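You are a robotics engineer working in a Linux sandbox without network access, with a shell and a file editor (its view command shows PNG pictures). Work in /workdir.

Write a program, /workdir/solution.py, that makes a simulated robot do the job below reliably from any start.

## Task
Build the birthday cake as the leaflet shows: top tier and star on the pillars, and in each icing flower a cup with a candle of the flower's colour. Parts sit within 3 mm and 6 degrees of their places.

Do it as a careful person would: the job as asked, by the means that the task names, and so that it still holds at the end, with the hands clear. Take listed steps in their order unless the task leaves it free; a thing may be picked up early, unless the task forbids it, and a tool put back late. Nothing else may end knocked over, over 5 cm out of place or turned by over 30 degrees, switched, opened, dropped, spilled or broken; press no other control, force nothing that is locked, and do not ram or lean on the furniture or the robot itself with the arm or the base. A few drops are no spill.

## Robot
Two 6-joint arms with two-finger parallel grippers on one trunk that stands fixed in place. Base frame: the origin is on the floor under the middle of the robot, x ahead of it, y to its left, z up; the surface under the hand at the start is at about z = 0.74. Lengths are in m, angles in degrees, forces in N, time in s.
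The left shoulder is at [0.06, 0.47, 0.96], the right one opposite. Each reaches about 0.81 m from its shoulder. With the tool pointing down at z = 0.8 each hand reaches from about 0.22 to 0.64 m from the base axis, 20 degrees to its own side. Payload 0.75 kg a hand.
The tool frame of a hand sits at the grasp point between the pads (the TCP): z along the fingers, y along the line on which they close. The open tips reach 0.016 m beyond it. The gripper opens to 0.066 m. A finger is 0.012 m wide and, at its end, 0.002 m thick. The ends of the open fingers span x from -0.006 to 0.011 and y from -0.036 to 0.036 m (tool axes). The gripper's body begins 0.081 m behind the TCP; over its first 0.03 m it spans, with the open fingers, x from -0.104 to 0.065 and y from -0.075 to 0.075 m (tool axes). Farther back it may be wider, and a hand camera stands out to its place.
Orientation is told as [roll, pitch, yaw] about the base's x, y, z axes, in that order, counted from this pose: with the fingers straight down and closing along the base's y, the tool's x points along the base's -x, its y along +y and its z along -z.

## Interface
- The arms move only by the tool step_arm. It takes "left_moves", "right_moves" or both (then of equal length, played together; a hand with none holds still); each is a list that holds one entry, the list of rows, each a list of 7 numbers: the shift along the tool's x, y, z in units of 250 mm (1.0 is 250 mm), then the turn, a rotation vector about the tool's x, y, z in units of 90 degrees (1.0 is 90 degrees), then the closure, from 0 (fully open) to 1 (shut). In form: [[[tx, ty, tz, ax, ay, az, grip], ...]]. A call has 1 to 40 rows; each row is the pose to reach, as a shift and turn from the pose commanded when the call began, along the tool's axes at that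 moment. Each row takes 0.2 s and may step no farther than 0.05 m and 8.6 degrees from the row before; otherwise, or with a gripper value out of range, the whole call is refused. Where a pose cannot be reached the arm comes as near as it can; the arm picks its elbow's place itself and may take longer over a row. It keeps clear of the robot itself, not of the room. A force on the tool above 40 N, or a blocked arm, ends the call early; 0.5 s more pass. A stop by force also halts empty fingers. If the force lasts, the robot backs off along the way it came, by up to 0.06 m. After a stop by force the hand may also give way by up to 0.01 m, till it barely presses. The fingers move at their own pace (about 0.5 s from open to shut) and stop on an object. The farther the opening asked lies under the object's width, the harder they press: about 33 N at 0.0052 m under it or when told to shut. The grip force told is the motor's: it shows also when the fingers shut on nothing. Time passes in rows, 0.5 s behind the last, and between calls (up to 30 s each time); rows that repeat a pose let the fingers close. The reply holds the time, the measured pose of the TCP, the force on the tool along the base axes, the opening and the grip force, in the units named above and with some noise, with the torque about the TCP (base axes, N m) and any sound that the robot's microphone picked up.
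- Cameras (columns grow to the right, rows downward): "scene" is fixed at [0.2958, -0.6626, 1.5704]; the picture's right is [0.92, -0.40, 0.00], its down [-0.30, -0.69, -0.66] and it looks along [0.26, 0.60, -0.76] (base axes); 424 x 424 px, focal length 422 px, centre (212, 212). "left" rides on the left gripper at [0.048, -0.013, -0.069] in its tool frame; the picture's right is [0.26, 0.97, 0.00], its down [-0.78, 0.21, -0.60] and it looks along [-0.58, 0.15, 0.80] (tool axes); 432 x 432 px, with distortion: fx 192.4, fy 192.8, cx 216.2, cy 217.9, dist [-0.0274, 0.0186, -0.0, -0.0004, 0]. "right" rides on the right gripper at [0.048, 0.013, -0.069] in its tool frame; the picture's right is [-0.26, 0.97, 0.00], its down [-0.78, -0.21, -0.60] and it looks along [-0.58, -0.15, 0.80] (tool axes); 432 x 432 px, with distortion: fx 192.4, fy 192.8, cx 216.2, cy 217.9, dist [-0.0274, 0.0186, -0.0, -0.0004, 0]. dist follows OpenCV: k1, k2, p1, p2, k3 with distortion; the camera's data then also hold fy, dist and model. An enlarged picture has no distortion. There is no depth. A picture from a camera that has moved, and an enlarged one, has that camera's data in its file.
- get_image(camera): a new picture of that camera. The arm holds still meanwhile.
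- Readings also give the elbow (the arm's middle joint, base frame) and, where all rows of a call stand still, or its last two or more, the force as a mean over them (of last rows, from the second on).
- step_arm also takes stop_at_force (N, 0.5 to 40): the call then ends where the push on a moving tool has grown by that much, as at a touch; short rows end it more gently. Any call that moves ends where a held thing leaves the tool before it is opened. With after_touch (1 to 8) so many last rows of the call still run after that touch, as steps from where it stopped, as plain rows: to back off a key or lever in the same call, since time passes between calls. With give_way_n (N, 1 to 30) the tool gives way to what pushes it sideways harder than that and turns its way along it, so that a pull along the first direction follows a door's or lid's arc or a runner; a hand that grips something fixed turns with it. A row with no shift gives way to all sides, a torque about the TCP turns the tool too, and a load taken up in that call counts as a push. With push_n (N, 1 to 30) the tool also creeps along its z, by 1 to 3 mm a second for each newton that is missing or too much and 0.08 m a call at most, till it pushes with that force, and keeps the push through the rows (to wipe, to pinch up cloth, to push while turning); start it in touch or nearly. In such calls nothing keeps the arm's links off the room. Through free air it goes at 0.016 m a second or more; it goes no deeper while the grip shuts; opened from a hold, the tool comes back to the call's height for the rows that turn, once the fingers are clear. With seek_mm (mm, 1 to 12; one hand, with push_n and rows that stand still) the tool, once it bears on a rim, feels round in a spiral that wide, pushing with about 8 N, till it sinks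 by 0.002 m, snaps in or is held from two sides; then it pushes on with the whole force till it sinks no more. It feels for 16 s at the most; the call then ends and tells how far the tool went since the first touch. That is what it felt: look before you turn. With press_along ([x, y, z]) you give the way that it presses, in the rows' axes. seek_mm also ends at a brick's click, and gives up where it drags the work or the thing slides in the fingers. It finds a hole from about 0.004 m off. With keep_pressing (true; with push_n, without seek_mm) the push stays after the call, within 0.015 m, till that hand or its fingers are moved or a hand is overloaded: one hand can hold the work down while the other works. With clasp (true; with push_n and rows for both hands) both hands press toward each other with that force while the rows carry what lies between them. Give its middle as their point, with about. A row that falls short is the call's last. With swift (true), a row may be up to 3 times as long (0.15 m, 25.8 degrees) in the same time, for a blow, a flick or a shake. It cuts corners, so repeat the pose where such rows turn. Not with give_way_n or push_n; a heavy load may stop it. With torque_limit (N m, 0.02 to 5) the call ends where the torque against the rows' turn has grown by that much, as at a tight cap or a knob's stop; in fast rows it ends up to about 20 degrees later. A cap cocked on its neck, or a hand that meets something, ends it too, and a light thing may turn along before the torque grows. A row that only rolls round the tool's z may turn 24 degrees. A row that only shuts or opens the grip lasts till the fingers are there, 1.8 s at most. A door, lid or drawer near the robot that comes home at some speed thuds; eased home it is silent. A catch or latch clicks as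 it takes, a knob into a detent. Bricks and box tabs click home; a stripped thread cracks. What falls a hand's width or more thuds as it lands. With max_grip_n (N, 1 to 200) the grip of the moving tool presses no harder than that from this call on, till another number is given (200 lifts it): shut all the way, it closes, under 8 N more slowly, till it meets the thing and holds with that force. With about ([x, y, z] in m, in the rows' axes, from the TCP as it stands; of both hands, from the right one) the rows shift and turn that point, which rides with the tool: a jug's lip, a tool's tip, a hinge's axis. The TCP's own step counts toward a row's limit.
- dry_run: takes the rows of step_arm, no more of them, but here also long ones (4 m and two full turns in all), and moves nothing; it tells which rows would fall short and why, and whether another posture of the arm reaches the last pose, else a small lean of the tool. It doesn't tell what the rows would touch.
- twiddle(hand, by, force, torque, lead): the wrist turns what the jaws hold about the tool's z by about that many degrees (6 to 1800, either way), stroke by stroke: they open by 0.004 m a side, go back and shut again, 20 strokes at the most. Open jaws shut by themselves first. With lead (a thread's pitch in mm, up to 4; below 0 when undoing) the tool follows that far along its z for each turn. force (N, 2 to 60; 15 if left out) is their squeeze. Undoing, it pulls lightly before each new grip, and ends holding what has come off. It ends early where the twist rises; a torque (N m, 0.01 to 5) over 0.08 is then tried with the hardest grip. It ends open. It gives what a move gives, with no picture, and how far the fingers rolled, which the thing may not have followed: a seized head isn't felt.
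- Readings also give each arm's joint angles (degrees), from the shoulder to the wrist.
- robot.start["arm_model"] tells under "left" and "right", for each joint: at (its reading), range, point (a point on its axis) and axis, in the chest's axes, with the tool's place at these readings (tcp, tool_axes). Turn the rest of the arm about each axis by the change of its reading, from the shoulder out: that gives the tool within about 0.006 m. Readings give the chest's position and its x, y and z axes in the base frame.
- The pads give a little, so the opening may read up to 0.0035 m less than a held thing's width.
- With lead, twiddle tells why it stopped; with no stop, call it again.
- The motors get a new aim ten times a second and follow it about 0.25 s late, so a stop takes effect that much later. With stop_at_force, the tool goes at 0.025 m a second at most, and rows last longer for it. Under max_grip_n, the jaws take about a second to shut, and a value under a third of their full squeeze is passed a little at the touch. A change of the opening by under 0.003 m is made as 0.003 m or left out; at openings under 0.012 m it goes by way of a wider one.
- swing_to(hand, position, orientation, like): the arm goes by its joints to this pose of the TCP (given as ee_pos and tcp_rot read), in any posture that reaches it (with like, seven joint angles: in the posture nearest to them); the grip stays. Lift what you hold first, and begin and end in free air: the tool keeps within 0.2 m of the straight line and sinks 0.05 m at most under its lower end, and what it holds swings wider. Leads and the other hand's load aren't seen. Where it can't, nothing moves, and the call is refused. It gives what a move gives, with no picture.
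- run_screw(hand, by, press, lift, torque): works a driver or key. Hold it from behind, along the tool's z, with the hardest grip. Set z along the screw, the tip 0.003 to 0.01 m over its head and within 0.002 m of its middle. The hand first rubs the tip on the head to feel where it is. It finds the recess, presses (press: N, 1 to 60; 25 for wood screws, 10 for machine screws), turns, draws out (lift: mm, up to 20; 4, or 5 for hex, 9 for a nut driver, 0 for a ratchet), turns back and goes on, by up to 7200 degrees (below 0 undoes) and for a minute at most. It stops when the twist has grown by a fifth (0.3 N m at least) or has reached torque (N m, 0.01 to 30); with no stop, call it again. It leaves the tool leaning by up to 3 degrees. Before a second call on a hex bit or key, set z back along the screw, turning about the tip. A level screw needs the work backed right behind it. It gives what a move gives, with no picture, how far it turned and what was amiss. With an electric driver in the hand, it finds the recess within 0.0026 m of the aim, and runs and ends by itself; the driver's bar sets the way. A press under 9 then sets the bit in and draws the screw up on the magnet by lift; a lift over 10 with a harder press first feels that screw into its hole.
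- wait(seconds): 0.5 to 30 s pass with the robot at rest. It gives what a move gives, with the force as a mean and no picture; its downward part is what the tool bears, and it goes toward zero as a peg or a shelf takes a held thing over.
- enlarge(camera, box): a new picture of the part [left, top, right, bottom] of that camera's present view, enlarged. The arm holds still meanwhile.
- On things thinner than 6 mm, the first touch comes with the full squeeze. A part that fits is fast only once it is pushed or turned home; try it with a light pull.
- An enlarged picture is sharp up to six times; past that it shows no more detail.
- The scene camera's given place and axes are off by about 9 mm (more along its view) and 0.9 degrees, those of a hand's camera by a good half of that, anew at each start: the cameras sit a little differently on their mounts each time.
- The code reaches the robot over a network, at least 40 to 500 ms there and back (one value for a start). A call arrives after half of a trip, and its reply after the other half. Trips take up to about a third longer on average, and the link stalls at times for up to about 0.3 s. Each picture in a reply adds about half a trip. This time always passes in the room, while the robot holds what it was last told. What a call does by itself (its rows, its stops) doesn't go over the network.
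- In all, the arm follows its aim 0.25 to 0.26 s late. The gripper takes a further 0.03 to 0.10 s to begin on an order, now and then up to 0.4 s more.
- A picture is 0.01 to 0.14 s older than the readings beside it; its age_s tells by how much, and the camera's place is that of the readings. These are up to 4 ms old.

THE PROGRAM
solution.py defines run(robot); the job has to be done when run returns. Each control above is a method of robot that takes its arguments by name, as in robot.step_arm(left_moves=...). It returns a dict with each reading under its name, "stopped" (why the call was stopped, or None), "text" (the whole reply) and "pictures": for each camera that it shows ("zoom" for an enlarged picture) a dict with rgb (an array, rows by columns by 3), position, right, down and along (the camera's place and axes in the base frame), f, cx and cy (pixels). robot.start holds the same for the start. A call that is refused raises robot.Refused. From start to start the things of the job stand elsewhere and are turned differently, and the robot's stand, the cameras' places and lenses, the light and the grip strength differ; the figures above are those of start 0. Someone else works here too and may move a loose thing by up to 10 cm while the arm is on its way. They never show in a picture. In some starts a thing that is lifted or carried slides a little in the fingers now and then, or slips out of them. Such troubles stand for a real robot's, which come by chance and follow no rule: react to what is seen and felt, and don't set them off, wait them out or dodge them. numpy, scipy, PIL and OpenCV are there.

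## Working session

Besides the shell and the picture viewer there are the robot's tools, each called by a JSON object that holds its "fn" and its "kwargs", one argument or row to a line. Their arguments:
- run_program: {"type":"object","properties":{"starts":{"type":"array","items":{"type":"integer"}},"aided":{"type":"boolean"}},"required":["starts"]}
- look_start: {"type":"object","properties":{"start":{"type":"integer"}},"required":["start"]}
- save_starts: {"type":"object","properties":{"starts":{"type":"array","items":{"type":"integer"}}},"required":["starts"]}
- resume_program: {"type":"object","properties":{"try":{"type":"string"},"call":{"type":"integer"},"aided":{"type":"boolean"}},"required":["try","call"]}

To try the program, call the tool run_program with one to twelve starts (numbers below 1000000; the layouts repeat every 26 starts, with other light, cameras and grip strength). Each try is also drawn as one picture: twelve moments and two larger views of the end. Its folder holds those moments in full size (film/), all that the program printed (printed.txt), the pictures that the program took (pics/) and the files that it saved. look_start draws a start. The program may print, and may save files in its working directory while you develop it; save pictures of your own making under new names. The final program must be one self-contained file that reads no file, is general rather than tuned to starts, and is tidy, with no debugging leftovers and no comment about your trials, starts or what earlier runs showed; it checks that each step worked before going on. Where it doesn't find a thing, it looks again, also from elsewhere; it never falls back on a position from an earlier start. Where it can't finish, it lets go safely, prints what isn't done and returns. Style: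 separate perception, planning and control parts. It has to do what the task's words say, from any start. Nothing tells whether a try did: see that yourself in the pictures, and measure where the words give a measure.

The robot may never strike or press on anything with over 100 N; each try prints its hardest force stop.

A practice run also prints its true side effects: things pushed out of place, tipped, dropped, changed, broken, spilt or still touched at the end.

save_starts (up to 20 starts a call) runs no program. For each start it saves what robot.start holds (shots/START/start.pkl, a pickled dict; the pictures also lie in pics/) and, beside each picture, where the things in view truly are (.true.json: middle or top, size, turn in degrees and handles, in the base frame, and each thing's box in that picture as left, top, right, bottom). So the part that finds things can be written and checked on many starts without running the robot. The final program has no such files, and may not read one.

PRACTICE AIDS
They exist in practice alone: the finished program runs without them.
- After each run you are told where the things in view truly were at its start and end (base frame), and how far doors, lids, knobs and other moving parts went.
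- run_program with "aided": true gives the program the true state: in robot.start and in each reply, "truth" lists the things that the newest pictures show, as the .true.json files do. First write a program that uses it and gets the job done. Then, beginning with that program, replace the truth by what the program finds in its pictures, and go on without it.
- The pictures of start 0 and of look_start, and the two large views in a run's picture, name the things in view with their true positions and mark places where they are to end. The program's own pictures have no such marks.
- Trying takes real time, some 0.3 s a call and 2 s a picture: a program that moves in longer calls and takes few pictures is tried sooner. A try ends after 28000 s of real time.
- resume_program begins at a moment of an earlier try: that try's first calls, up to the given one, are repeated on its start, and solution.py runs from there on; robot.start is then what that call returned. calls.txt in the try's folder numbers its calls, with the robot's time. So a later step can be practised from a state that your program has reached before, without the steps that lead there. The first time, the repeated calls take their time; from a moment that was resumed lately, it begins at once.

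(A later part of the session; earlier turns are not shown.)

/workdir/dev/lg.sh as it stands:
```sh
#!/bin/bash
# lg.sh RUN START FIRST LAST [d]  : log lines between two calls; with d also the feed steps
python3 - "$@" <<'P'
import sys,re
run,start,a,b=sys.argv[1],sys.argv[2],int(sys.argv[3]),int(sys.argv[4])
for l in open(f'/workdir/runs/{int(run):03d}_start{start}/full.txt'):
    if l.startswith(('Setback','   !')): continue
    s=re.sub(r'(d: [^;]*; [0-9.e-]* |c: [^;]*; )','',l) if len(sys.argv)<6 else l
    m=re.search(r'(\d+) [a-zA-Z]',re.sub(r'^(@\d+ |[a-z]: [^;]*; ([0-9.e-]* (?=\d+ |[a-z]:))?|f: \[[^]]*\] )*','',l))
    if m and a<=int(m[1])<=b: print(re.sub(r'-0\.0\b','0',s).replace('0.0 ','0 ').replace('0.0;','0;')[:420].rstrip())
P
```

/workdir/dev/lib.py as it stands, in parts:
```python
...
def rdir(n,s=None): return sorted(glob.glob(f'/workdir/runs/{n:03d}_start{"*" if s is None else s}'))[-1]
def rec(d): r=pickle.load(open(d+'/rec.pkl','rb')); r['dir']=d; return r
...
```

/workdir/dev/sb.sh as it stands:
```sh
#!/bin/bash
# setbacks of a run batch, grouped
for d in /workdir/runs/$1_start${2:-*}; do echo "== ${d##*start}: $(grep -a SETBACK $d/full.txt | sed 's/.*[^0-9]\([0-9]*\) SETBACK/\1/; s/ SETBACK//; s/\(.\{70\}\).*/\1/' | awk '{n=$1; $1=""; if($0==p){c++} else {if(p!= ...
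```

```bash
cd /workdir; cat src/b_models.py
```

```text
# ======================================================================================
# Models of the things (dimensions are written in millimetres)
# ======================================================================================

TABLE_Z, BOARD_TOP, CAKE_TOP = 0.74, 0.76, 0.822
FOIL_RADIUS, FOIL_TOP = 0.105, 0.752
FLOWER_COLOURS = ("pink", "blue", "yellow") * 2
FLOWERS = apply(turn(Z, np.arange(6) * 60 * DEG), 66 * MM * X)
PILLAR_HOLES = np.array([[26, 26, 0], [-26, 26, 0], [-26, -26, 0], [26, -26, 0]]) * MM


class Section:
    """Signed distance to a plane polygon, from a table."""

    def __init__(self, polygon):
        self.cell = max(0.1 * MM, np.ptp(polygon, axis=0).max() / 700)
        self.low, self.high = polygon.min(0) - 15 * MM, polygon.max(0) + 15 * MM
        mask = np.zeros(((self.high - self.low) / self.cell).astype(int)[::-1] + 2, np.uint8)
        cv2.fillPoly(mask, [np.rint((polygon - self.low) / self.cell).astype(np.int32)], 1)
        outside, inside = (cv2.distanceTransform(m, cv2.DIST_L2, 5) for m in (1 - mask, mask))
        self.table = (outside - np.maximum(inside - 1, 0)) * self.cell

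    def __call__(self, a, b):
        a_in, b_in = np.clip(a, self.low[0], self.high[0]), np.clip(b, self.low[1], self.high[1])
        cells = [((v - low) / self.cell + 0.5).astype(int) for v, low in zip((a_in, b_in), self.low)]
        return self.table[cells[1], cells[0]] + np.hypot(a - a_in, b - b_in)


def sampled(curve, spacing):
    """Evenly spaced points of a polyline, with its direction at each."""
    run = np.r_[0, np.cumsum(length(np.diff(curve, axis=0)))]
    count = max(1, int(round(run[-1] / spacing)))
    at = (np.arange(count) + 0.5) * run[-1] / count
    piece = np.searchsorted(run, at) - 1
    along = unit(curve[piece + 1] - curve[piece])
    return curve[piece] + along * (at - run[piece])[:, None], along


def circle(radius, centre=(0.0, 0.0, 0.0)):
    return apply(turn(Z, np.linspace(0, 2 * np.pi, 73)), radius * X) + centre


def rosette(lobes, distance, radius, phase=0.0):
    """Closed outline of a ring of overlapping discs."""
    angle = np.linspace(0, 2 * np.pi, lobes * 12 + 1)
    off = wrap(angle, 2 * np.pi / lobes)
    reach = distance * np.cos(off) + np.sqrt(radius ** 2 - (distance * np.sin(off)) ** 2)
    return apply(turn(Z, angle + phase), X) * reach[:, None]


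class Lathe:
    """A solid of revolution about z. Profile rows: radius, height, and 1 where an edge shows."""

    def __init__(self, profile):
        self.profile = np.array(profile, float)[:, :2] * MM
        self.curves = [circle(r, z * Z) for (r, z), row in zip(self.profile, profile) if row[2]]
        self.section = Section(np.vstack([self.profile, self.profile[::-1] * [-1, 1]]))
        self.corners = np.vstack([circle(r, z * Z)[::3] for r, z in self.profile])

    def distance(self, points):
        return self.section(np.hypot(points[..., 0], points[..., 1]), points[..., 2])

    def outlines(self, eye):
        """The lines along which the curved faces turn away from an eye."""
        lines = []
        for (r0, z0), (r1, z1) in zip(self.profile, self.profile[1:]):
            if z1 - z0 > 1.5 * MM:
                cosine = (r0 + (r1 - r0) * (eye[2] - z0) / (z1 - z0)) / (length(eye[:2]) + 1e-9)
                if abs(cosine) < 0.9:
                    for angle in bearing(eye) + np.arccos(cosine) * np.array([-1, 1]):
                        out = np.array([np.cos(angle), np.sin(angle), 0])
                        lines.append(np.array([r0 * out + z0 * Z, r1 * out + z1 * Z]))
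        return lines


class Prism:
    """A polygon in the xy plane of a frame, drawn out along its z from low to high."""

    def __init__(self, polygon, low, high, frame=np.eye(4)):
        polygon, self.low, self.high = np.array(polygon, float) * MM, low * MM, high * MM
        self.section, self.inward = Section(polygon), inverse(frame)
        ring = np.c_[np.vstack([polygon, polygon[:1]]), np.zeros(len(polygon) + 1)]
        faces = [apply(frame, ring + z * Z) for z in (self.low, self.high)]
        self.curves = faces + ([np.array(p) for p in zip(*faces)][1:] if len(polygon) < 12 else [])
        self.corners = np.vstack(faces)

    def distance(self, points):
        p = apply(self.inward, points)
        across = self.section(p[..., 0], p[..., 1])
        along = np.maximum(self.low - p[..., 2], p[..., 2] - self.high)
        return (np.hypot(np.maximum(across, 0), np.maximum(along, 0))
                + np.minimum(np.maximum(across, along), 0))

    def outlines(self, eye):
        return []


class Shape:
    """Solids that make up a thing, and the curves that show on it as edges in a picture."""

    def __init__(self, solids, spacing, marks=(), marks_only=False):
        self.solids, self.spacing, self.marks_only = solids, spacing * MM, marks_only
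        curves = list(marks) + [c for s in solids for c in s.curves if not marks_only]
        self.fixed_edges = [sampled(c, self.spacing) for c in curves]
        self.corners = np.vstack([s.corners for s in solids])
        self.centre = (self.corners.min(0) + self.corners.max(0)) / 2
        self.radius = length(self.corners - self.centre).max()

    def distance(self, points):
        return np.min([s.distance(points) for s in self.solids], axis=0)

    def core(self):
        """Balls that fill the shape along its z axis: their centres and radii."""
        low, high = self.corners[:, 2].min(), self.corners[:, 2].max()
        centres = np.outer(np.linspace(low, high, int((high - low) / 0.008) + 2), Z)
        return centres, np.maximum(-self.distance(centres), 0)

    def edges(self, eye):
        """Points on the edges and their directions, for an eye given in the shape's frame."""
        lines = [] if self.marks_only else [l for s in self.solids for l in s.outlines(eye)]
        edges = self.fixed_edges + [sampled(l, self.spacing / 1.5) for l in lines]
        return np.vstack([e[0] for e in edges]), np.vstack([e[1] for e in edges])


UPRIGHT = turn(X, np.pi / 2)    # a prism's polygon in the xz plane

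# A part's origin is the point of its axis that comes to lie on the surface that bears it.
CAKE = Shape(
    [Lathe([(0, -82, 0), (105, -82, 0), (105, -70, 0), (92, -70, 0), (92, -35, 0), (87, -33, 0),
            (87, 4, 0), (81, 4, 0), (79, 0, 0), (0, 0, 0)])], 2.0,
    [rosette(6, 7.4 * MM, 5.5 * MM) + f for f in FLOWERS] + [circle(2.3 * MM, f) for f in FLOWERS]
    + [circle(4.2 * MM, h) for h in PILLAR_HOLES], marks_only=True)
ICING = Shape([Lathe([(0, -82, 0), (96, -82, 0), (96, -33, 0), (91, -31, 0), (91, 6, 0), (0, 6, 0)])], 2.0)
PILLAR = Shape([Lathe([
    (0, -36, 0), (1.5, -36, 0), (3.8, -30, 0), (3.8, 0, 0), (10, 0, 1), (10, 3, 1), (7, 6, 1), (7, 44, 0),
    (9, 47, 0), (9, 50, 1), (3.5, 50, 1), (3.5, 54, 0), (2, 57, 1), (0, 57, 0)])], 1.5)
CUP = Shape([Lathe([
    (0, -15.6, 0), (0.7, -15.4, 1), (2, -12, 0), (2, 0, 0), (6, 0, 1), (7, 1, 0), (7, 12, 0), (8, 14.5, 0),
    (8, 15, 1), (5.8, 15, 1), (3.3, 12.5, 1), (3.3, 3, 0), (0, 3, 0)])], 1.0)
CANDLE = Shape([Lathe([
    (0, 0, 0), (3, 0, 1), (3, 56, 0), (1, 60, 1), (0.4, 60, 0), (0.4, 65, 0), (0, 65, 0)])], 1.2)
PLATE = Shape(
    [Prism(rosette(16, 34.5, 14.5)[:-1, :2], 0, 3.5),
     Lathe([(0, 3.5, 0), (6, 3.5, 1), (6, 24.5, 0), (3.5, 28.5, 1), (0, 28.5, 0)])], 2.0,
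    [circle(4.5 * MM, h + 3.5 * MM * Z) for h in PILLAR_HOLES])
TIER = Shape([Lathe([
    (0, 0, 0), (29, 0, 0), (29.3, 2.2, 1), (29.3, 12, 1), (29, 12, 0), (29, 46, 1), (28.3, 46, 0), (28.6, 47.2, 0),
    (28, 48.5, 0), (26.3, 49.2, 0), (24.6, 48.5, 0), (24, 47.2, 0), (24.3, 46, 0), (2.3, 46, 1), (2.3, 30, 0),
    (0, 30, 0)])], 2.0)
STAR = Shape(
    [Prism([(r * np.sin(k * np.pi / 5), 27 + r * np.cos(k * np.pi / 5))
            for k, r in enumerate([19.7, 8.6] * 5)], -2.5, 2.5, UPRIGHT),
     Lathe([(0, -15, 0), (1, -15, 0), (2, -11, 0), (2, 19, 0), (0, 19, 0)])], 1.2)
BOARD = Shape([Prism([(-110, -140), (110, -140), (110, 140), (-110, 140)], -20, 0)], 5.0)
LEAFLET = Shape([Prism([(-96.5, 0), (96.5, 0), (0, 265)], -210, 210, UPRIGHT)], 8.0)


class Finger:
    """A tapered finger in the tool frame, with its pad in the plane y = 0 and its back at +y."""

    HEIGHTS = np.array([-71, -45, -30, -20, 0, 16]) * MM
    X_LOW = np.array([-23, -27, -20, -15.5, -6.5, 0]) * MM
    X_HIGH = np.array([23, 29, 21, 18.5, 12.5, 8.5]) * MM
    THICKNESS = np.array([32, 28, 22, 17.5, 8, 2]) * MM
    curves = ()

    def __init__(self):
        heights = np.r_[16:-9:-3, -13:-72:-5] * MM
        self.corners = np.vstack([self.section(z) for z in heights])

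    def section(self, z):
        """Points round the finger at a height."""
        low, high, thickness = self.limits(z)
        faces = [[x, y, z] for x in np.linspace(low, high, 4 if z > -0.02 else 7) for y in (0, thickness)]
        flanks = [[x, y, z] for x in (low, high) for y in np.linspace(0, thickness, int(thickness / 0.008) + 2)[1:-1]]
        return np.array(faces + flanks)

    def limits(self, z):
        return [np.interp(z, self.HEIGHTS, v) for v in (self.X_LOW, self.X_HIGH, self.THICKNESS)]

    def distance(self, points):
        x, y, z = np.moveaxis(points, -1, 0)
        low, high, thickness = self.limits(z)
        bevel = 0.45 * (x - self.X_HIGH[-1]) - 0.9 * y
        return np.max([low - x, x - high, -y, y - thickness, bevel,
                       z - self.HEIGHTS[-1], self.HEIGHTS[0] - z], axis=0)


class Box:
    curves = ()

    def __init__(self, *spans):
        self.low, self.high = np.array(spans, float).T * MM
        rulers = [np.linspace(a, b, min(12, int((b - a) / 0.016) + 2)) for a, b in zip(self.low, self.high)]
        points = np.stack(combinations(*rulers), -1)
        self.corners = points[self.distance(points) > -1e-6]

    def distance(self, points):
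        beyond = np.maximum(self.low - points, points - self.high)
        return length(np.maximum(beyond, 0)) + np.minimum(beyond.max(-1), 0)


FINGER = Shape([Finger()], 1.0)
PALM = Shape([Box((-23, 23), (-76, 76), (-97, -71)), Box((23, 66), (-26, 26), (-93, -66)),
              Box((-40, 13), (-62, 62), (-132, -97)), Box((-105, -50), (-32, 32), (-137, -95)),
              Box((-38, 38), (-38, 38), (-230, -132))], 1.0)
LINK = Shape([Box((-45, 45), (-45, 45), (-30, 330))], 1.0)
STAND = Shape([Box((-300, 171), (-640, 640), (770, 833))]
              + [Box((-10, 192), span, (831, 853)) for span in ((380, 560), (-560, -380))]
              + [Box((-10, 130), span, (838, 1000)) for span in ((400, 540), (-540, -400))], 1.0)
TABLE = Shape([Box((100, 1500), (-1200, 1200), (440, 740))], 1.0)
LOW_THINGS = Shape([Box((170, 1200), (-800, 800), (700, 860))], 1.0)    # room for all but the leaflet
BACKDROP = Shape([Box((130, 730), (-800, 800), (700, 1030))], 1.0)      # for that, behind the cake
MIRROR = np.diag([1.0, -1.0, 1.0, 1.0])


class Thing:
    """Something in the room: a shape at a pose."""

    def __init__(self, name, shape, pose):
        self.name, self.shape, self.pose = name, shape, pose

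    @property
    def centre(self):
        return apply(self.pose, self.shape.centre)


ROBOT_BODY = Thing("stand", STAND, np.eye(4))


def clearance(things, points, limit=0.03):
    """Distance from each point to the nearest of the things, up to a limit; negative inside."""
    flat = points.reshape(-1, 3)
    nearest = np.full(len(flat), limit)
    low, high = flat.min(0, initial=np.inf) - limit, flat.max(0, initial=-np.inf) + limit
    for thing in things:
        centre, radius = thing.centre, thing.shape.radius
        if (centre + radius < low).any() or (centre - radius > high).any():
            continue
        near = np.flatnonzero(np.abs(flat[:, 2] - centre[2]) < radius + limit)
        near = near[np.abs(flat[near, 1] - centre[1]) < radius + limit]
        near = near[np.abs(flat[near, 0] - centre[0]) < radius + limit]
        if len(near):
            local = apply(np.linalg.inv(thing.pose), flat[near])
            nearest[near] = np.minimum(nearest[near], thing.shape.distance(local))
    return nearest.reshape(points.shape[:-1])


def resting(height, lean=0):
    """A part's pose over the point of a surface on which it rests."""
    return shift(height * MM * Z) @ turn(Y, lean * DEG)


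FULL_OPENING = 0.066
PAD_X = 4 * MM    # the middle of the pads, beside the TCP
PADS = np.array([PAD_X, 0, 10 * MM])
SIDES = np.arange(0, 360, 10) * DEG


def finger_poses(tool, opening):
    return [tool @ side @ shift(Y * opening / 2) for side in (np.eye(4), MIRROR)]


class Grip:
    """A way to hold a part: tool poses in its frame, and the widths shut on it and open round it."""

    def __init__(self, shape, poses, width, opening, cost=0.0, sides=SIDES):
        self.shape, self.poses, self.cost, self.sides = shape, poses, cost, sides
        self.width, self.opening = width * MM, opening * MM

    def is_met_at(self, opening, leeway=0.0):
        """Whether shut fingers at an opening hold the part; the pads give a little."""
        least = max(self.width * (1 - leeway) - 4 * MM, 0.7 * MM)
        return least < opening < self.width * (1 + leeway) + 1.5 * MM

    def grasps(self):
        """The poses at which the pads close on the part (rows), from each of its sides (columns)."""
        fits = np.ones(len(self.poses), bool)
        for fingers in finger_poses(self.poses, self.width + 0.9 * MM):
            fits &= self.shape.distance(apply(fingers, FINGER.corners)).min(-1) > 0
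            fits &= FINGER.distance(apply(np.linalg.inv(fingers), self.shape.corners)).min(-1) > 0
        return turn(Z, self.sides) @ self.poses[fits, None]


def across(*holds):
    """Tool poses that close across a part's axis; a hold is a height on it and a reach along the fingers."""
    attitudes = tool_attitude(0.0, np.arange(-180, 180, 5) * DEG)
    return np.concatenate([shift(height * MM * Z) @ attitudes @ shift(-PAD_X * X - reach * MM * Z)
                           for height, reach in holds])


def endwise(height, off_axis):
    """Tool poses that close along a part's axis, at a height and some way off the axis."""
    swing, spin = combinations(np.arange(-60, 61, 15) * DEG, [np.pi / 2, -np.pi / 2])
    return (shift(MM * (height * Z + off_axis * X)) @ tool_attitude(np.pi + swing, np.pi / 2, spin)
            @ shift(-PAD_X * X - 13 * MM * Z))


class Kind:
    """A sort of part: its shape and look, how it is held, and how it rests."""

    def __init__(self, shape, depth, look, in_hole, stances, grips, other_grips=(), symmetry=0, squeeze=200):
        self.shape, self.look, self.squeeze = shape, look, squeeze    # look: a colour, and points of it
        self.depth = depth * MM                                       # how far it is in when it sits
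        self.rise = self.depth + 0.02                                 # how high the hand comes and goes
        self.middle = shape.corners[:, 2].max() / 2 * Z               # of what shows when it sits
        self.tip = shape.corners[:, 2].min() * Z                      # what goes in first
        self.in_hole, self.stances = in_hole, stances                 # in a board's hole; on a surface
        self.grips = [Grip(shape, *grip) for grip in grips]
        self.other_grips = [Grip(shape, *grip) for grip in other_grips]    # only to lay it elsewhere
        self.symmetry = symmetry                                      # equal turns; 0 for a round part
        self.rolls = shape in (PILLAR, CANDLE)                        # far, once it is laid down

    @property
    def watched(self):
        """Points over the seated part's pose that a second camera should see while it is put in."""
        if self.in_hole is None:
            return np.array([self.shape.centre + (self.rise + 0.3 * self.shape.radius) * Z])
        return on_axis(5, 15, 30) + self.depth * Z + self.tip


def on_axis(*heights):
    return np.outer(heights, Z) * MM


KINDS = {
    "pillar": Kind(
        PILLAR, 36, ("white speck", on_axis(3, 25, 47, 50)), resting(19), [resting(10, 91)],
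        [(across((22, 9), (30, 9)), 14, 26)], [(across((-14, 12)), 7.6, 16, 0.5), (across((42, 13)), 14, 26, 0.3)]),
    "cup": Kind(
        CUP, 15, ("white speck", on_axis(3, 8, 13)), resting(0), [resting(7, 86), resting(15, 180)],
        [(across((8, 12), (9, 13.5)), 16, 24)],
        [(across((-8, 12), (-8, 13.5)), 4, 12, 0.4), (endwise(7.5, 5.5), 15, 23, 0.5),
         (endwise(7.5, 7.5), 15, 23, 1.0), (endwise(7.5, 9), 15, 23, 2.0)]),
    "plate": Kind(
        PLATE, 7, ("white", circle(43 * MM, 4 * MM * Z)[:-1:6]), None, [resting(0)],
        [(across((16, 9)), 12, 20)], symmetry=4),
    "tier": Kind(
        TIER, 25, ("mint", circle(20 * MM, 46 * MM * Z)[:-1:9]), None, [resting(0), resting(29.3, 90)],
        [(across((30, 4)), 58, 66)], squeeze=4),
    "star": Kind(
        STAR, 15, ("gold speck", on_axis(22, 27, 33)), resting(-2), [shift(2.5 * MM * Z) @ UPRIGHT],
        [(across((27, 8)), 5, 13, 0.0, SIDES[::18]),
         (turn(Z, np.pi / 2) @ across((33, 10), (33, 14.5)), 37.5, 46, 0.6, SIDES[::18])], symmetry=2),
    "candle": Kind(
        CANDLE, 12, ("{} speck", on_axis(22, 29, 36, 44, 53)), resting(-17), [resting(3, 90)],
        [(across((38, 9), (46, 9)), 6, 14), (across((32, 11), (50, 14)), 6, 14, 0.4)],
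        [(across((24, 13), (51, 13)), 6, 14)]),
}


class Part(Thing):
    def __init__(self, name, pose, colour=None):
        super().__init__(name, KINDS[name].shape, pose)
        self.kind, self.colour, self.was_laid = KINDS[name], colour, False


class Place:
    """Where a part belongs, in the cake's frame, and the place of the part that takes it up."""

    def __init__(self, name, position, colour=None, support=None):
        self.name, self.kind, self.colour, self.support = name, KINDS[name], colour, support
        self.local, self.part = shift(position), None

    def __str__(self):
        return f"{self.colour} {self.name}" if self.colour else self.name


class World:
    """What is known of the table: the cake with its places, the fixtures and the loose parts."""

    def __init__(self):
        self.cake, self.cake_home = Thing("cake", CAKE, None), None
        self.table = Thing("table", TABLE, np.eye(4))
        self.fixtures = [ROBOT_BODY]
        self.loose, self.lost = [], []
        self.failures = []    # tool poses at which some work has failed
        self.unseen = []      # room that may hold unknown things
        cups = [Place("cup", flower) for flower in FLOWERS]
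        plate = Place("plate", 50 * MM * Z)
        tier = Place("tier", 53.5 * MM * Z, support=plate)
        candles = [Place("candle", flower + 3 * MM * Z, colour, cup)
                   for flower, colour, cup in zip(FLOWERS, FLOWER_COLOURS, cups)]
        self.steps = [    # the leaflet's steps, in its order
            [Place("pillar", hole) for hole in PILLAR_HOLES], cups, [plate], [tier],
            [Place("star", 99.5 * MM * Z, support=tier)], candles[0::3], candles[1::3], candles[2::3]]
        self.places = [place for step in self.steps for place in step]

    def move_cake(self, pose):
        for part in self.seated():
            part.pose = pose @ inverse(self.cake.pose) @ part.pose
        self.cake.pose = pose

    def seat(self, place):
        """Where a part belongs now: over the axis of the part that takes it up, if there is one."""
        pose = self.cake.pose @ place.local
        if place.support and place.support.part:
            mouth = place.local[2, 3] - place.support.local[2, 3] + place.kind.depth
            pose[:2, 3] = apply(place.support.part.pose, mouth * Z)[:2]
        return pose

    def is_seated(self, place):
        """Whether a place's part lies within what the task allows, with a margin."""
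        pose, symmetry = place.part.pose, place.kind.symmetry
        off = difference(pose, self.seat(place))[:3]
        twisted = wrap(yaw_of(pose) - yaw_of(self.cake.pose), 2 * np.pi / symmetry) if symmetry else 0.0
        LOG('sits', off / MM, float(lean_of(pose) / DEG), float(twisted / DEG))
        return length(off) < 2.5 * MM and max(lean_of(pose), abs(twisted)) < 5.5 * DEG

    def vacate(self, place):
        """Empties a place; a part that its part bore counts as lost."""
        for above in self.places:
            if above.support is place and above.part:
                self.lost.append(above.part)
                self.vacate(above)
        place.part = None

    def open_places(self):
        """The empty places of the first step that is not finished."""
        return first_answer([place for place in step if not place.part] for step in self.steps) or []

    def around(self, without=(), cake=None):
        """Everything that may be in the way, with the cake and its parts at another pose if given."""
        change = np.eye(4) if cake is None else cake @ inverse(self.cake.pose)
        moved = [self.cake] + self.seated() if cake is not None else []
        return [Thing(thing.name, thing.shape, change @ thing.pose) if thing in moved else thing
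                for thing in [self.table] + self.things() if thing not in without]

    def seated(self):
        return [place.part for place in self.places if place.part]

    def named(self, *names):
        return [thing for thing in self.things() if thing.name in names]

    def parts_for(self, place):
        return [part for part in self.loose if (part.name, part.colour) == (place.name, place.colour)]

    def missing(self, place):
        """How many of the parts that belong in places like this one are not known."""
        alike = [p for p in self.places if (p.name, p.colour) == (place.name, place.colour)]
        return sum(p.part is None for p in alike) - len(self.parts_for(place))

    def things(self):
        cake = [] if self.cake.pose is None else [self.cake]
        return self.fixtures + cake + self.seated() + self.loose
```

```bash
cd /workdir/dev; ./sb.sh 033; cat shim.py; cat show.py
```

```text
== 46: 627 the arm was stopped: stopped in row 1 (left hand): the force on th;773 the cup did not go in
== 47: 
== 48: 282 the pillar did not go in x2
== 49: 383 a cup slipped out of the fingers x7;648 the cake is no longer where it was;658 the cake was not found;663 the cake is no longer where it was;672 the cake was not found;679 the cake is no longer where it was;690 the cake was not found;696 the cake is no longer where it was;706 the cake was not found;739 the cake is no longer where it was;749 the cake was not found;755 the cake is no longer where it was;765 the cake was not found;771 the cake is no longer where it was;780 the cake was not found;787 the cake is no longer where it was;799 the cake was not found;826 a cup could not be taken;903 a cup slipped out of the fingers;954 the cake is no longer where it was;964 the cake was not found;970 the cake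 is no longer where it was;980 the cake was not found;986 the cake is no longer where it was;996 the cake was not found;1003 the cake is no longer where it was;1013 the cake was not found;1046 the cake is no longer where it was;1056 the cake was not found;1063 the cake is no longer where it was;1072 the cake was not found;1080 the cake is no longer where it was;1089 the cake was not found;1095 the cake is no longer where it was;1106 the cake was not found;1119 a cup is no longer where it was x2;1233 a cup slipped out of the fingers;1347 the cake is no longer where it was;1357 the cake was not found
== 50: 587 a cup is no longer where it was;725 the cake is no longer where it was;735 the cake was not found;742 the cake is no longer where it was;754 the cake was not found;760 the cake is no longer where it was x3;866 the arm was stopped: stopped in row 7 (right hand): the held thing;868 a tier slipped out of the fingers;963 the tier does not sit right;1061 the cake is no longer where it was x27;1693 the cake was not found;1705 the cake is no longer where it was x2;1730 the cake was not found;1736 the cake is no longer where it was;1747 the cake was not found;1757 the cake is no longer where it was x2
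== 51: 
== 59: 1181 the yellow candle did not go in
== 61: 372 the pillar did not go in;453 a cup could not be taken x3;753 a cup is no longer where it was;808 the cup did not go in;1446 the arm was stopped: stopped in row 2 (left hand): the force on t
== 70: 750 the cup could not be brought over its place
== 71: 
== 79: 776 a tier is no longer where it was
== 83: 418 a cup could not be taken x5


# ---- dev shim
import pickle,time,traceback,io,sys
np.set_printoptions(precision=3,suppress=True,linewidth=200)
class Rec:
    def __init__(s,robot): s.r=robot; s.start=robot.start; s.Refused=robot.Refused; s.log=[]; s.n=0; s.truth=list(robot.start.get('truth',[])); s.t=0; s.real=0; s.marks=[]
    def __getattr__(s,name):
        def f(**k):
            t=time.time()
            try: r=getattr(s.r,name)(**k)
            except s.Refused as e: s.log.append(dict(name=name,args=k,refused=str(e))); raise
            s.real+=time.time()-t; s.t=r.get('t',s.t)
            if r.get('pictures'): s.n+=1
            if r.get('truth'): s.truth=r['truth']
            small={**r,'pictures':{c:{**p,'rgb':s.n} for c,p in r.get('pictures',{}).items()}}
            if r.get('stopped') or 'sound' in r.get('text','') or 'hear' in r.get('text',''): print('   !',len(s.log)+1,name,r.get('stopped'),[l for l in r['text'].split('\n') if 'left_' not in l and 'right_' not in l and 'chest' not in l][1:])
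            s.log.append(dict(name=name,args=k,reply=small,dt=time.time()-t)); return r
        return f
_NAMED={id(v):k for k,v in list(globals().items()) if isinstance(v,Shape)}; _NAMED.update({id(v):'KINDS:'+k for k,v in KINDS.items()})
class _P(pickle.Pickler):
    def persistent_id(s,o):
        if id(o) in _NAMED: return _NAMED[id(o)]
        if isinstance(o,np.ndarray) and o.shape==(432,432,3): return 'BLANK'
        if isinstance(o,type) and globals().get(o.__name__) is o: return o.__name__
        if type(o).__name__ in('Rec','Replay'): return 'REC'
class _U(pickle.Unpickler):
    def persistent_load(s,k): return np.zeros((432,432,3),np.uint8) if k=='BLANK' else KINDS[k[6:]] if k.startswith('KINDS:') else globals().get(k,STAND)
def dumps(o): b=io.BytesIO(); _P(b).dump(o); return b.getvalue()
def loads(b): return _U(io.BytesIO(b)).load()
REC=None
def mark(tag,o=None): REC.marks.append((len(REC.log),tag,dumps(o)))
def dev(main):
    def run(robot):
        global REC
        REC=Rec(robot); t=time.time(); c=time.process_time(); out=sys.stdout; sys.stdout=buf=io.StringIO()
        try: main(REC)
        except Exception: print(traceback.format_exc()[-1500:])
        sys.stdout=out; open('full.txt','w').write(buf.getvalue()); print(''.join(l for l in buf.getvalue().splitlines(True) if l.startswith(('#','   !','Traceback')) or 'Error' in l)[-700:])
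        print(f'calls {len(REC.log)} pics {REC.n} sim {REC.t:.0f} real {time.time()-t:.0f} in calls {REC.real:.0f}')
        pickle.dump(dict(start={**robot.start,'pictures':{c:{**p,'rgb':0} for c,p in robot.start.get('pictures',{}).items()}},log=REC.log,marks=REC.marks),open('rec.pkl','wb'))
    return run
def resumed(robot,d,tag,index=0):
    r=pickle.load(open(f'/workdir/runs/{d}/rec.pkl','rb')); job=loads([m for m in r['marks'] if m[1]==tag][index][2]); job.rig.robot=robot
    setjob(job); return job,r
def alltruth(r):
    out=[]
    for l in [r['start']]+[l.get('reply',{}) for l in r['log']]:
        for t in l.get('truth',[]) or []:
            if not any(o['name']==t['name'] and np.linalg.norm(np.subtract(o['centre'],t['centre']))<.004 for o in out): out.append(t)
    return out
def truthframe(job,T):
    c=[t for t in T if 'iced' in t['name']][0]; P=job.world.cake.pose; yaw=yaw_of(P)+wrap(c['yaw']*DEG-yaw_of(P),np.pi)
    return P@inverse(planar(*c['centre'][:2],CAKE_TOP,yaw))
def slim(v):
    import copy
    w=copy.copy(v); w.rgb=w.smooth=None; return w
def LOG(tag,*a,extra=()):
    if REC is None: return
    out=[]
    for x in a:
        if isinstance(x,View): mark('view',(tag,slim(x),[Thing(t.name,t.shape,t.pose) for t in JOB.world.things()+list(extra)+[r.load for r in JOB.rig.arms if r.load]]))
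        elif isinstance(x,Guess): out.append(f'[{x.score:.2f}/{x.seen:.0f}]')
        elif isinstance(x,np.ndarray) and x.shape==(6,) and not tag.startswith('down'): out.append(' '.join(f'{v:.1f}' for v in x[:3]/MM)+' / '+' '.join(f'{v:.1f}' for v in x[3:]/DEG)+';')
        elif isinstance(x,np.ndarray): out.append(' '.join(f'{v:.1f}' for v in x.ravel())+';')
        elif isinstance(x,float): out.append(f'{x:.4g}' if abs(x)<.1 else f'{x:.2f}')
        else: out.append(str(x))
    if tag.startswith('  '): print(tag.strip()[0]+':',*out,end=' ')
    elif out: print(len(REC.log),tag,*out)
def setjob(j):
    global JOB; JOB=j
_picture=Rig.picture
def _pic(self,*a,**k):
    v=_picture(self,*a,**k); v.n=REC.n; return v
Rig.picture=_pic
def CHECKPOINT(tag):
    if REC is not None: mark(tag,JOB); print(f'@{len(REC.log)}',end=' ')
from lib import *
# show.py run [start] first count [cols size]
a=sys.argv[1].split(':'); d=rdir(int(a[0]),a[1] if len(a)>1 else None); r=rec(d); M=[(n,loads(b)) for n,t,b in r['marks'] if t=='view']
sel=[i for s in sys.argv[2].split(',') for i in (range(*map(int,s.split('-'))) if '-' in s else [int(s)])] if sys.argv[2][0]!='c' else [i for i,(n,_) in enumerate(M) if int(sys.argv[2][1:].split('-')[0])<=n<=int(sys.argv[2].split('-')[-1].lstrip('c'))]
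ims=[];lab=[]
F=_f=sorted(glob.glob(d+'/pics/*.png'))
for i in sel:
    if i>=len(M): break
    n,(tag,v,things)=M[i]; unslim(v,d); v.rgb=bright(v.rgb,.8)
    ims.append(overlay(v,[t for t in things if t.name in KINDS or t.name=='cake'],things)); lab.append(f'{i} call {n} {tag}')
sheet(ims,'/workdir/pics/o.png',int(sys.argv[3]) if len(sys.argv)>3 else 3,int(sys.argv[4]) if len(sys.argv)>4 else 500,lab)
```

```bash
cd /workdir/dev; ./lg.sh 33 49 300 460 | cut -c1-330
```

```text
301 measure [0.82/340] 0 0 0 / 0 0 0; [0.92/255] -0.1 0.3 0 / 0 0 -0.1;
301 slid -0.2 0.3 -0.1 / 0.2 0.1 -0.1; doubt 0.21
301 aligned -0.9 -0.9 -3.6 / 0 0.4 -0.3;
314 in -2.07 1.0 0 -2.1 / -0.5 1.4 -0.7;
318 measure [0.90/354] 0.7 0.3 0 / 0.1 0.2 0.1; [0.94/313] 0.3 0.3 0.1 / 0 0 -0.1;
318 sits 0.4 0 -0.1; 0.19 0
@318 318 TRANSFER right pillar 462.8 -285.9 789.4; pillar 529.1 -37.3 822.2; 0.30 0
326 confirm [0.90/131] 0.4 1.1 0.2 / 0.1 0 0.1;
336 gripped pillar -0.1 -0.4 -1.4 / -0.3 0.1 0.4; 0.0125
343 measure [0.80/290] 0.1 0 -0.1 / -0.1 -0.2 0.1; [0.91/162] 0.2 -0.4 0 / 0 0 0.1;
343 slid 0.7 0.3 0.3 / -0.1 -0.8 0.1; doubt 0.27
347 measure [0.83/299] 0 0 0 / -0.1 0 0; [0.90/177] -0.2 0.3 -0.3 / 0 0 -0.1;
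347 slid -0.4 0.3 -0.3 / 0.3 0.4 0; doubt 0.28
347 aligned 0.6 0.7 -1.0 / 0.5 0.5 -0.1;
364 in -2.36 0.2 -0.5 -2.4 / 0.5 0.7 -0.5;
368 measure [0.88/346] -0.1 -0.1 0 / 0.1 0.2 0.1; [0.94/199] 0 0.1 0.1 / 0 0 -0.1;
368 sits 0 -0.2 -0.1; 0.22 0
@368 368 TRANSFER left cup 484.2 278.0 759.3; cup 482.6 31.9 822.0; 0.21 0
373 confirm [0.94/107] 0.1 -0.8 1.7 / 0.1 -0.2 1.1;
380 gripped cup -0.9 -0.7 -5.1 / 0.4 0.4 0.4; 0.0134
383 SETBACK a cup slipped out of the fingers
@398 398 TRANSFER left cup 497.2 242.3 760.5; cup 482.6 31.9 822.0; 0.20 0
402 confirm [0.93/107] 0.1 0.3 0 / 0 0 1.3;
410 gripped cup 2.1 0.3 -3.4 / 0.7 0.2 0.6; 0.0128
411 SETBACK a cup slipped out of the fingers
422 confirm [0.94/107] -0.4 -0.7 0.9 / 0.1 -0.1 1.2;
429 gripped cup 0.8 -0.3 -0.8 / 0.2 0 -0.1; 0.0144
432 SETBACK a cup slipped out of the fingers
@446 446 TRANSFER left cup 478.1 235.3 760.3; cup 482.6 31.9 822.0; 0.21 0
450 confirm [0.95/107] -0.4 -0.2 -0.2 / 0 -0.1 1.5;
457 gripped cup -0.1 -0.4 -1.6 / 0.1 -0.1 0; 0.0144
460 SETBACK a cup slipped out of the fingers
```

```bash
cd /workdir/dev; ls ../runs/033_start49 ../runs/033_start49/film; cat lib.py; python3 - <<'P'
from lib import *
for s in ('49','50'):
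    r=rec(rdir(33,s))
    last=None
    for i,l in enumerate(r['log']):
        for t in l.get('reply',{}).get('truth',[]) or []:
            if 'iced' in t['name'] or 'party' in t['name']:
                k=(tuple(np.round(t['centre'],3)),round(t['yaw']),t['tilt'],tuple(t['size']))
                if k!=last: print(s,i+1,t['name'],k); last=k
P
```

```text
../runs/033_start49:
calls.txt
film
film.png
full.txt
pics
printed.txt
rec.pkl
solution.py

../runs/033_start49/film:
00_0s.png
01_59s.png
02_134s.png
03_221s.png
04_352s.png
05_536s.png
06_827s.png
07_1025s.png
08_1265s.png
09_1561s.png
10_2024s.png
11_2339s.png
import glob,sys,types,numpy as np,cv2,pickle,time
np.set_printoptions(precision=4,suppress=True,linewidth=200)
def source(): return ''.join(open(f).read() for f in sorted(glob.glob('/workdir/src/[a-z]_*.py')))
S=types.ModuleType('sol'); sys.modules['sol']=S
open('/tmp/sol_src.py','w').write(source())
exec(compile(source(),'/tmp/sol_src.py','exec'),S.__dict__)
globals().update({k:v for k,v in S.__dict__.items() if not k.startswith('__')})
from lg import load,picof,sheet,plot,rundir
def campose(p): return make_pose(Rotation.from_matrix(np.array([p['right'],p['down'],p['along']]).T).as_matrix(),p['position'])
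def overlay(view,things,scenery=(),k=2,col=(0,255,0)):
    im=cv2.resize(view.rgb,None,fx=k,fy=k,interpolation=cv2.INTER_CUBIC)
    for t in things:
        for u in visible_edges(t,view,scenery)[1]: cv2.circle(im,tuple(np.rint(((u+.5)*k-.5)*16).astype(int).tolist()),14,col,-1,cv2.LINE_AA,4)
    return im
exec(compile(open('/workdir/dev/shim.py').read(),'shim','exec'),S.__dict__); loads=S.loads; dumps=S.dumps
def rdir(n,s=None): return sorted(glob.glob(f'/workdir/runs/{n:03d}_start{"*" if s is None else s}'))[-1]
def rec(d): r=pickle.load(open(d+'/rec.pkl','rb')); r['dir']=d; return r
import functools,os
@functools.lru_cache(None)
def _files(d): return sorted((f for f in glob.glob(d+'/pics/*.png') if not os.path.basename(f).startswith('000_')),key=lambda f:int(os.path.basename(f).split('_')[0]))
def png(d,n,cam=None): return np.ascontiguousarray(cv2.imread(_files(d)[n-1] if n else f'{d}/pics/000_{cam}.png')[...,::-1])
def marks(r,tag): return [loads(b) for n,t,b in r['marks'] if t==tag]
def revive(v,d,n):
    if hasattr(v,'middle'):
        p=dict(rgb=png(d,n),f=v.focal[0],fy=v.focal[1],cx=v.middle[0]+.5,cy=v.middle[1]+.5,dist=v.distortion if v.distortion.any() else None)
        return View(p,v.pose,v.station,v.occluders)
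def alltruth(r):
    out=[]
    for l in [r['start']]+[l.get('reply',{}) for l in r['log']]:
        for t in l.get('truth',[]) or []:
            if not any(o['name']==t['name'] and np.linalg.norm(np.subtract(o['centre'],t['centre']))<.004 for o in out): out.append(t)
    return out
def truthframe(job,T):
    c=[t for t in T if 'iced' in t['name']][0]; P=job.world.cake.pose; yaw=yaw_of(P)+wrap(c['yaw']*DEG-yaw_of(P),np.pi)
    return P@inverse(planar(*c['centre'][:2],CAKE_TOP,yaw))
def surveys():
    for d in [rdir(11)]+sorted(glob.glob('/workdir/runs/012_*')):
        r=rec(d); job=marks(r,'calibrated')[0]; M=marks(r,'survey')
        yield r,job,[revive(v,d,n-1) for v,z,n in M],[revive(z,d,n) for v,z,n in M]
def unslim(v,d):
    v.rgb=png(d,v.n); v.smooth=cv2.GaussianBlur(v.rgb.astype(np.float32),(0,0),0.9); return v
def bright(im,g=.7): return ((im/255.)**g*255).astype(np.uint8)
def worlds():
    out={}
    for d in sorted(glob.glob('/workdir/runs/0*')):
        if int(os.path.basename(d)[:3])>=17 and os.path.exists(d+'/rec.pkl'):
            f=f'/workdir/dev/worlds/{int(d.split("start")[1])%26}.pkl'
            if not os.path.exists(f):
                M=[b for n,t,b in rec(d)['marks'] if t=='surveyed']
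                if M and len(loads(M[0]).world.loose)==19: open(f,'wb').write(M[0])
    return sorted(int(os.path.basename(f)[:-4]) for f in glob.glob('/workdir/dev/worlds/*.pkl'))
def world(k):
    job=loads(open(f'/workdir/dev/worlds/{k}.pkl','rb').read()); W=job.world; N=World(); W.steps,W.places=N.steps,N.places; W.cake_home=W.cake.pose[:3,3].copy(); W.unseen=[]; W.failures=[]; W.fixtures=N.fixtures+[f for f in W.fixtures if f.name not in('stand','shoulders')]; W.lost=[]
    for a in job.rig.arms: a.grip=None
    for p in W.loose: p.was_laid=False
    return job
def topview(W,arms=(),size=520,lo=(.12,-.2),span=.8):
    im=np.full((size,size,3),235,np.uint8); k=size/span
    for t in sorted(W.things()+[t for a in arms for t in arm_things(a)[:3]],key=lambda t:t.centre[2]-(t.name in('board',))):
        if t.name in('shoulders','stand'): continue
        col=dict(board=(240,190,200),cake=(170,220,200),leaflet=(200,200,200),stand=(90,90,90),cup=(0,0,0) if t.pose[2,2]<.5 and t.pose[2,2]>-.5 else (200,0,0) if t.pose[2,2]<0 else (0,150,0),palm=(120,120,160)).get(t.name,(60,60,200))
        P=apply(t.pose,t.shape.corners)[:,:2]; px=np.c_[size-(P[:,1]-lo[1])*k,size-(P[:,0]-lo[0])*k]
        cv2.fillConvexPoly(im,cv2.convexHull((px*16).astype(np.int32)),col,cv2.LINE_AA,4)
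    return im
49 1 iced birthday cake ((np.float64(0.537), np.float64(0.003), np.float64(0.781)), -150, 0, (0.21, 0.21, 0.082))
49 211 iced birthday cake ((np.float64(0.537), np.float64(0.003), np.float64(0.78)), -150, 0, (0.21, 0.21, 0.082))
49 212 iced birthday cake ((np.float64(0.537), np.float64(0.003), np.float64(0.781)), -150, 0, (0.21, 0.21, 0.082))
49 312 iced birthday cake ((np.float64(0.537), np.float64(0.004), np.float64(0.781)), -150, 0, (0.21, 0.21, 0.082))
49 314 iced birthday cake ((np.float64(0.537), np.float64(0.004), np.float64(0.78)), -150, 0, (0.21, 0.21, 0.082))
49 315 iced birthday cake ((np.float64(0.537), np.float64(0.004), np.float64(0.781)), -150, 0, (0.21, 0.21, 0.082))
49 364 iced birthday cake ((np.float64(0.537), np.float64(0.004), np.float64(0.78)), -150, 0, (0.21, 0.21, 0.082))
49 365 iced birthday cake ((np.float64(0.537), np.float64(0.004), np.float64(0.781)), -150, 0, (0.21, 0.21, 0.082))
49 544 iced birthday cake ((np.float64(0.537), np.float64(0.004), np.float64(0.78)), -150, 0, (0.21, 0.21, 0.082))
49 545 iced birthday cake ((np.float64(0.537), np.float64(0.003), np.float64(0.78)), -150, 0, (0.21, 0.21, 0.082))
49 717 iced birthday cake ((np.float64(0.537), np.float64(0.003), np.float64(0.779)), -150, 1, (0.21, 0.21, 0.082))
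49 900 iced birthday cake ((np.float64(0.537), np.float64(0.003), np.float64(0.78)), -150, 0, (0.21, 0.21, 0.082))
49 901 iced birthday cake ((np.float64(0.537), np.float64(0.004), np.float64(0.78)), -150, 0, (0.21, 0.21, 0.082))
49 902 iced birthday cake ((np.float64(0.538), np.float64(0.001), np.float64(0.78)), -151, 0, (0.21, 0.21, 0.082))
49 903 iced birthday cake ((np.float64(0.538), np.float64(0.001), np.float64(0.779)), -151, 1, (0.21, 0.21, 0.082))
49 1231 iced birthday cake ((np.float64(0.538), np.float64(0.002), np.float64(0.78)), -151, 0, (0.21, 0.21, 0.082))
49 1232 iced birthday cake ((np.float64(0.538), np.float64(0.001), np.float64(0.78)), -151, 0, (0.21, 0.21, 0.082))
49 1233 iced birthday cake ((np.float64(0.559), np.float64(-0.051), np.float64(0.78)), -153, 0, (0.21, 0.21, 0.082))
49 1234 iced birthday cake ((np.float64(0.559), np.float64(-0.051), np.float64(0.779)), -153, 1, (0.21, 0.21, 0.082))
50 1 iced birthday cake ((np.float64(0.445), np.float64(-0.046), np.float64(0.781)), -66, 0, (0.21, 0.21, 0.082))
50 311 iced birthday cake ((np.float64(0.445), np.float64(-0.046), np.float64(0.78)), -66, 0, (0.21, 0.21, 0.082))
50 312 iced birthday cake ((np.float64(0.445), np.float64(-0.046), np.float64(0.781)), -66, 0, (0.21, 0.21, 0.082))
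50 443 iced birthday cake ((np.float64(0.445), np.float64(-0.046), np.float64(0.78)), -66, 0, (0.21, 0.21, 0.082))
50 444 iced birthday cake ((np.float64(0.445), np.float64(-0.046), np.float64(0.781)), -66, 0, (0.21, 0.21, 0.082))
50 663 iced birthday cake ((np.float64(0.444), np.float64(-0.045), np.float64(0.78)), -66, 1, (0.21, 0.21, 0.082))
50 664 iced birthday cake ((np.float64(0.443), np.float64(-0.044), np.float64(0.781)), -66, 0, (0.21, 0.21, 0.082))
50 665 iced birthday cake ((np.float64(0.436), np.float64(-0.037), np.float64(0.781)), -67, 0, (0.21, 0.21, 0.082))
50 666 iced birthday cake ((np.float64(0.43), np.float64(-0.031), np.float64(0.781)), -67, 0, (0.21, 0.21, 0.082))
50 667 iced birthday cake ((np.float64(0.429), np.float64(-0.03), np.float64(0.781)), -68, 0, (0.21, 0.21, 0.082))
50 668 iced birthday cake ((np.float64(0.425), np.float64(-0.025), np.float64(0.781)), -68, 0, (0.21, 0.21, 0.082))
50 669 iced birthday cake ((np.float64(0.424), np.float64(-0.025), np.float64(0.781)), -68, 0, (0.21, 0.21, 0.082))
50 673 iced birthday cake ((np.float64(0.424), np.float64(-0.024), np.float64(0.78)), -68, 0, (0.21, 0.21, 0.082))
50 677 iced birthday cake ((np.float64(0.414), np.float64(-0.024), np.float64(0.78)), -73, 0, (0.21, 0.21, 0.082))
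50 679 iced birthday cake ((np.float64(0.413), np.float64(-0.023), np.float64(0.78)), -73, 0, (0.21, 0.21, 0.082))
```

```bash
cd /workdir/dev; ./lg.sh 33 49 460 660 | cut -c1-300; grep -a '^   !' ../runs/033_start49/full.txt | cut -c1-250; python3 show.py 33:49 c368-411 4 380
```

```text
460 SETBACK a cup slipped out of the fingers
@474 474 TRANSFER left cup 470.6 216.8 759.7; cup 482.6 31.9 822.0; 0.21 0
478 confirm [0.94/107] -0.2 -0.6 0.2 / -0.1 0 1.3;
486 gripped cup -2.0 0 -4.8 / 0.5 0.5 0.6; 0.0138
489 SETBACK a cup slipped out of the fingers
@504 504 TRANSFER left cup 476.7 207.2 759.4; cup 482.6 31.9 822.0; 0.20 0
508 confirm [0.95/107] 0.1 -0.8 0.5 / 0.2 -0.1 1.3;
515 gripped cup 0.3 -0.1 -0.2 / 0.4 0.4 0.3; 0.0144
518 SETBACK a cup slipped out of the fingers
@530 530 TRANSFER left cup 462.6 212.8 759.6; cup 482.6 31.9 822.0; 0.21 0
534 confirm [0.94/107] 0.1 -0.4 1.4 / 0.2 -0.3 1.0;
541 gripped cup -0.7 0.3 -0.4 / -0.5 -0.8 0; 0.0144
544 SETBACK a cup slipped out of the fingers
@629 629 TRANSFER left cup 443.5 405.2 745.7; cup 540.2 64.0 822.0; 0.36 0
634 confirm [0.95/137] 0.6 0.2 1.7 / 0.2 -0.2 0.3;
641 gripped cup 0.4 -0.2 -0.1 / 0.1 -0.4 0; 0.0134
648 measure [0.85/222] 0 0 0 / 0 -0.2 0.1; [0.34/166] 1.6 1.3 -0.1 / 0 0 -0.3;
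648 SETBACK the cake is no longer where it was
652 cake 0.56 [0.20/249] -8.4 -3.9 0 / 0 0 0.2;
654 cake 0.50 [0.41/238] -4.4 -12.3 -0.1 / 0 0 1.9;
656 cake 0.55 [0.41/271] -8.7 -4.2 -0.4 / 0 0 -0.4;
658 cake 0.49 [0.33/229] -8.0 0.4 0.2 / 0 0 2.2;
658 SETBACK the cake was not found
@658 658 TRANSFER left cup 391.3 408.3 1121.5; cup 484.3 33.6 821.9; 0.39 0
   ! 383 step_arm stopped in row 5 (left hand): the held thing left the tool; the commanded pose is now the measured one ["left joints allow a turn about the tool's z of: [150.0, -190.0]", 'stopped in row 5 (left hand): the held thing left the tool; 
   ! 411 step_arm stopped in row 2 (left hand): the held thing left the tool; the commanded pose is now the measured one ["left joints allow a turn about the tool's z of: [180.0, -170.0]", 'stopped in row 2 (left hand): the held thing left the tool; 
   ! 432 step_arm stopped in row 6 (left hand): the held thing left the tool; the commanded pose is now the measured one ["left joints allow a turn about the tool's z of: [140.0, -200.0]", 'stopped in row 6 (left hand): the held thing left the tool; 
   ! 460 step_arm stopped in row 6 (left hand): the held thing left the tool; the commanded pose is now the measured one ["left joints allow a turn about the tool's z of: [140.0, -210.0]", 'heard: thud, thud', 'stopped in row 6 (left hand): the held 
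   ! 488 swing_to stopped (left hand): the held thing left the tool; the commanded pose is now the measured one ['stopped (left hand): the held thing left the tool; the commanded pose is now the measured one']
   ! 517 swing_to stopped (left hand): the held thing left the tool; the commanded pose is now the measured one ['stopped (left hand): the held thing left the tool; the commanded pose is now the measured one']
   ! 544 step_arm stopped in row 7 (left hand): the held thing left the tool; the commanded pose is now the measured one ["left joints allow a turn about the tool's z of: [130.0, -210.0]", 'stopped in row 7 (left hand): the held thing left the tool; 
   ! 902 swing_to stopped (left hand): the held thing left the tool; the commanded pose is now the measured one ['stopped (left hand): the held thing left the tool; the commanded pose is now the measured one']
   ! 1117 step_arm None ["left joints allow a turn about the tool's z of: [220.0, -120.0]", 'heard: thud, thud']
   ! 1233 step_arm stopped in row 12 (left hand): the force on the tool passed its limit at 40 N (the readings are from after the stop); the commanded pose is now the measured one ["left joints allow a turn about the tool's z of: [110.0, -230.0]", 's
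```

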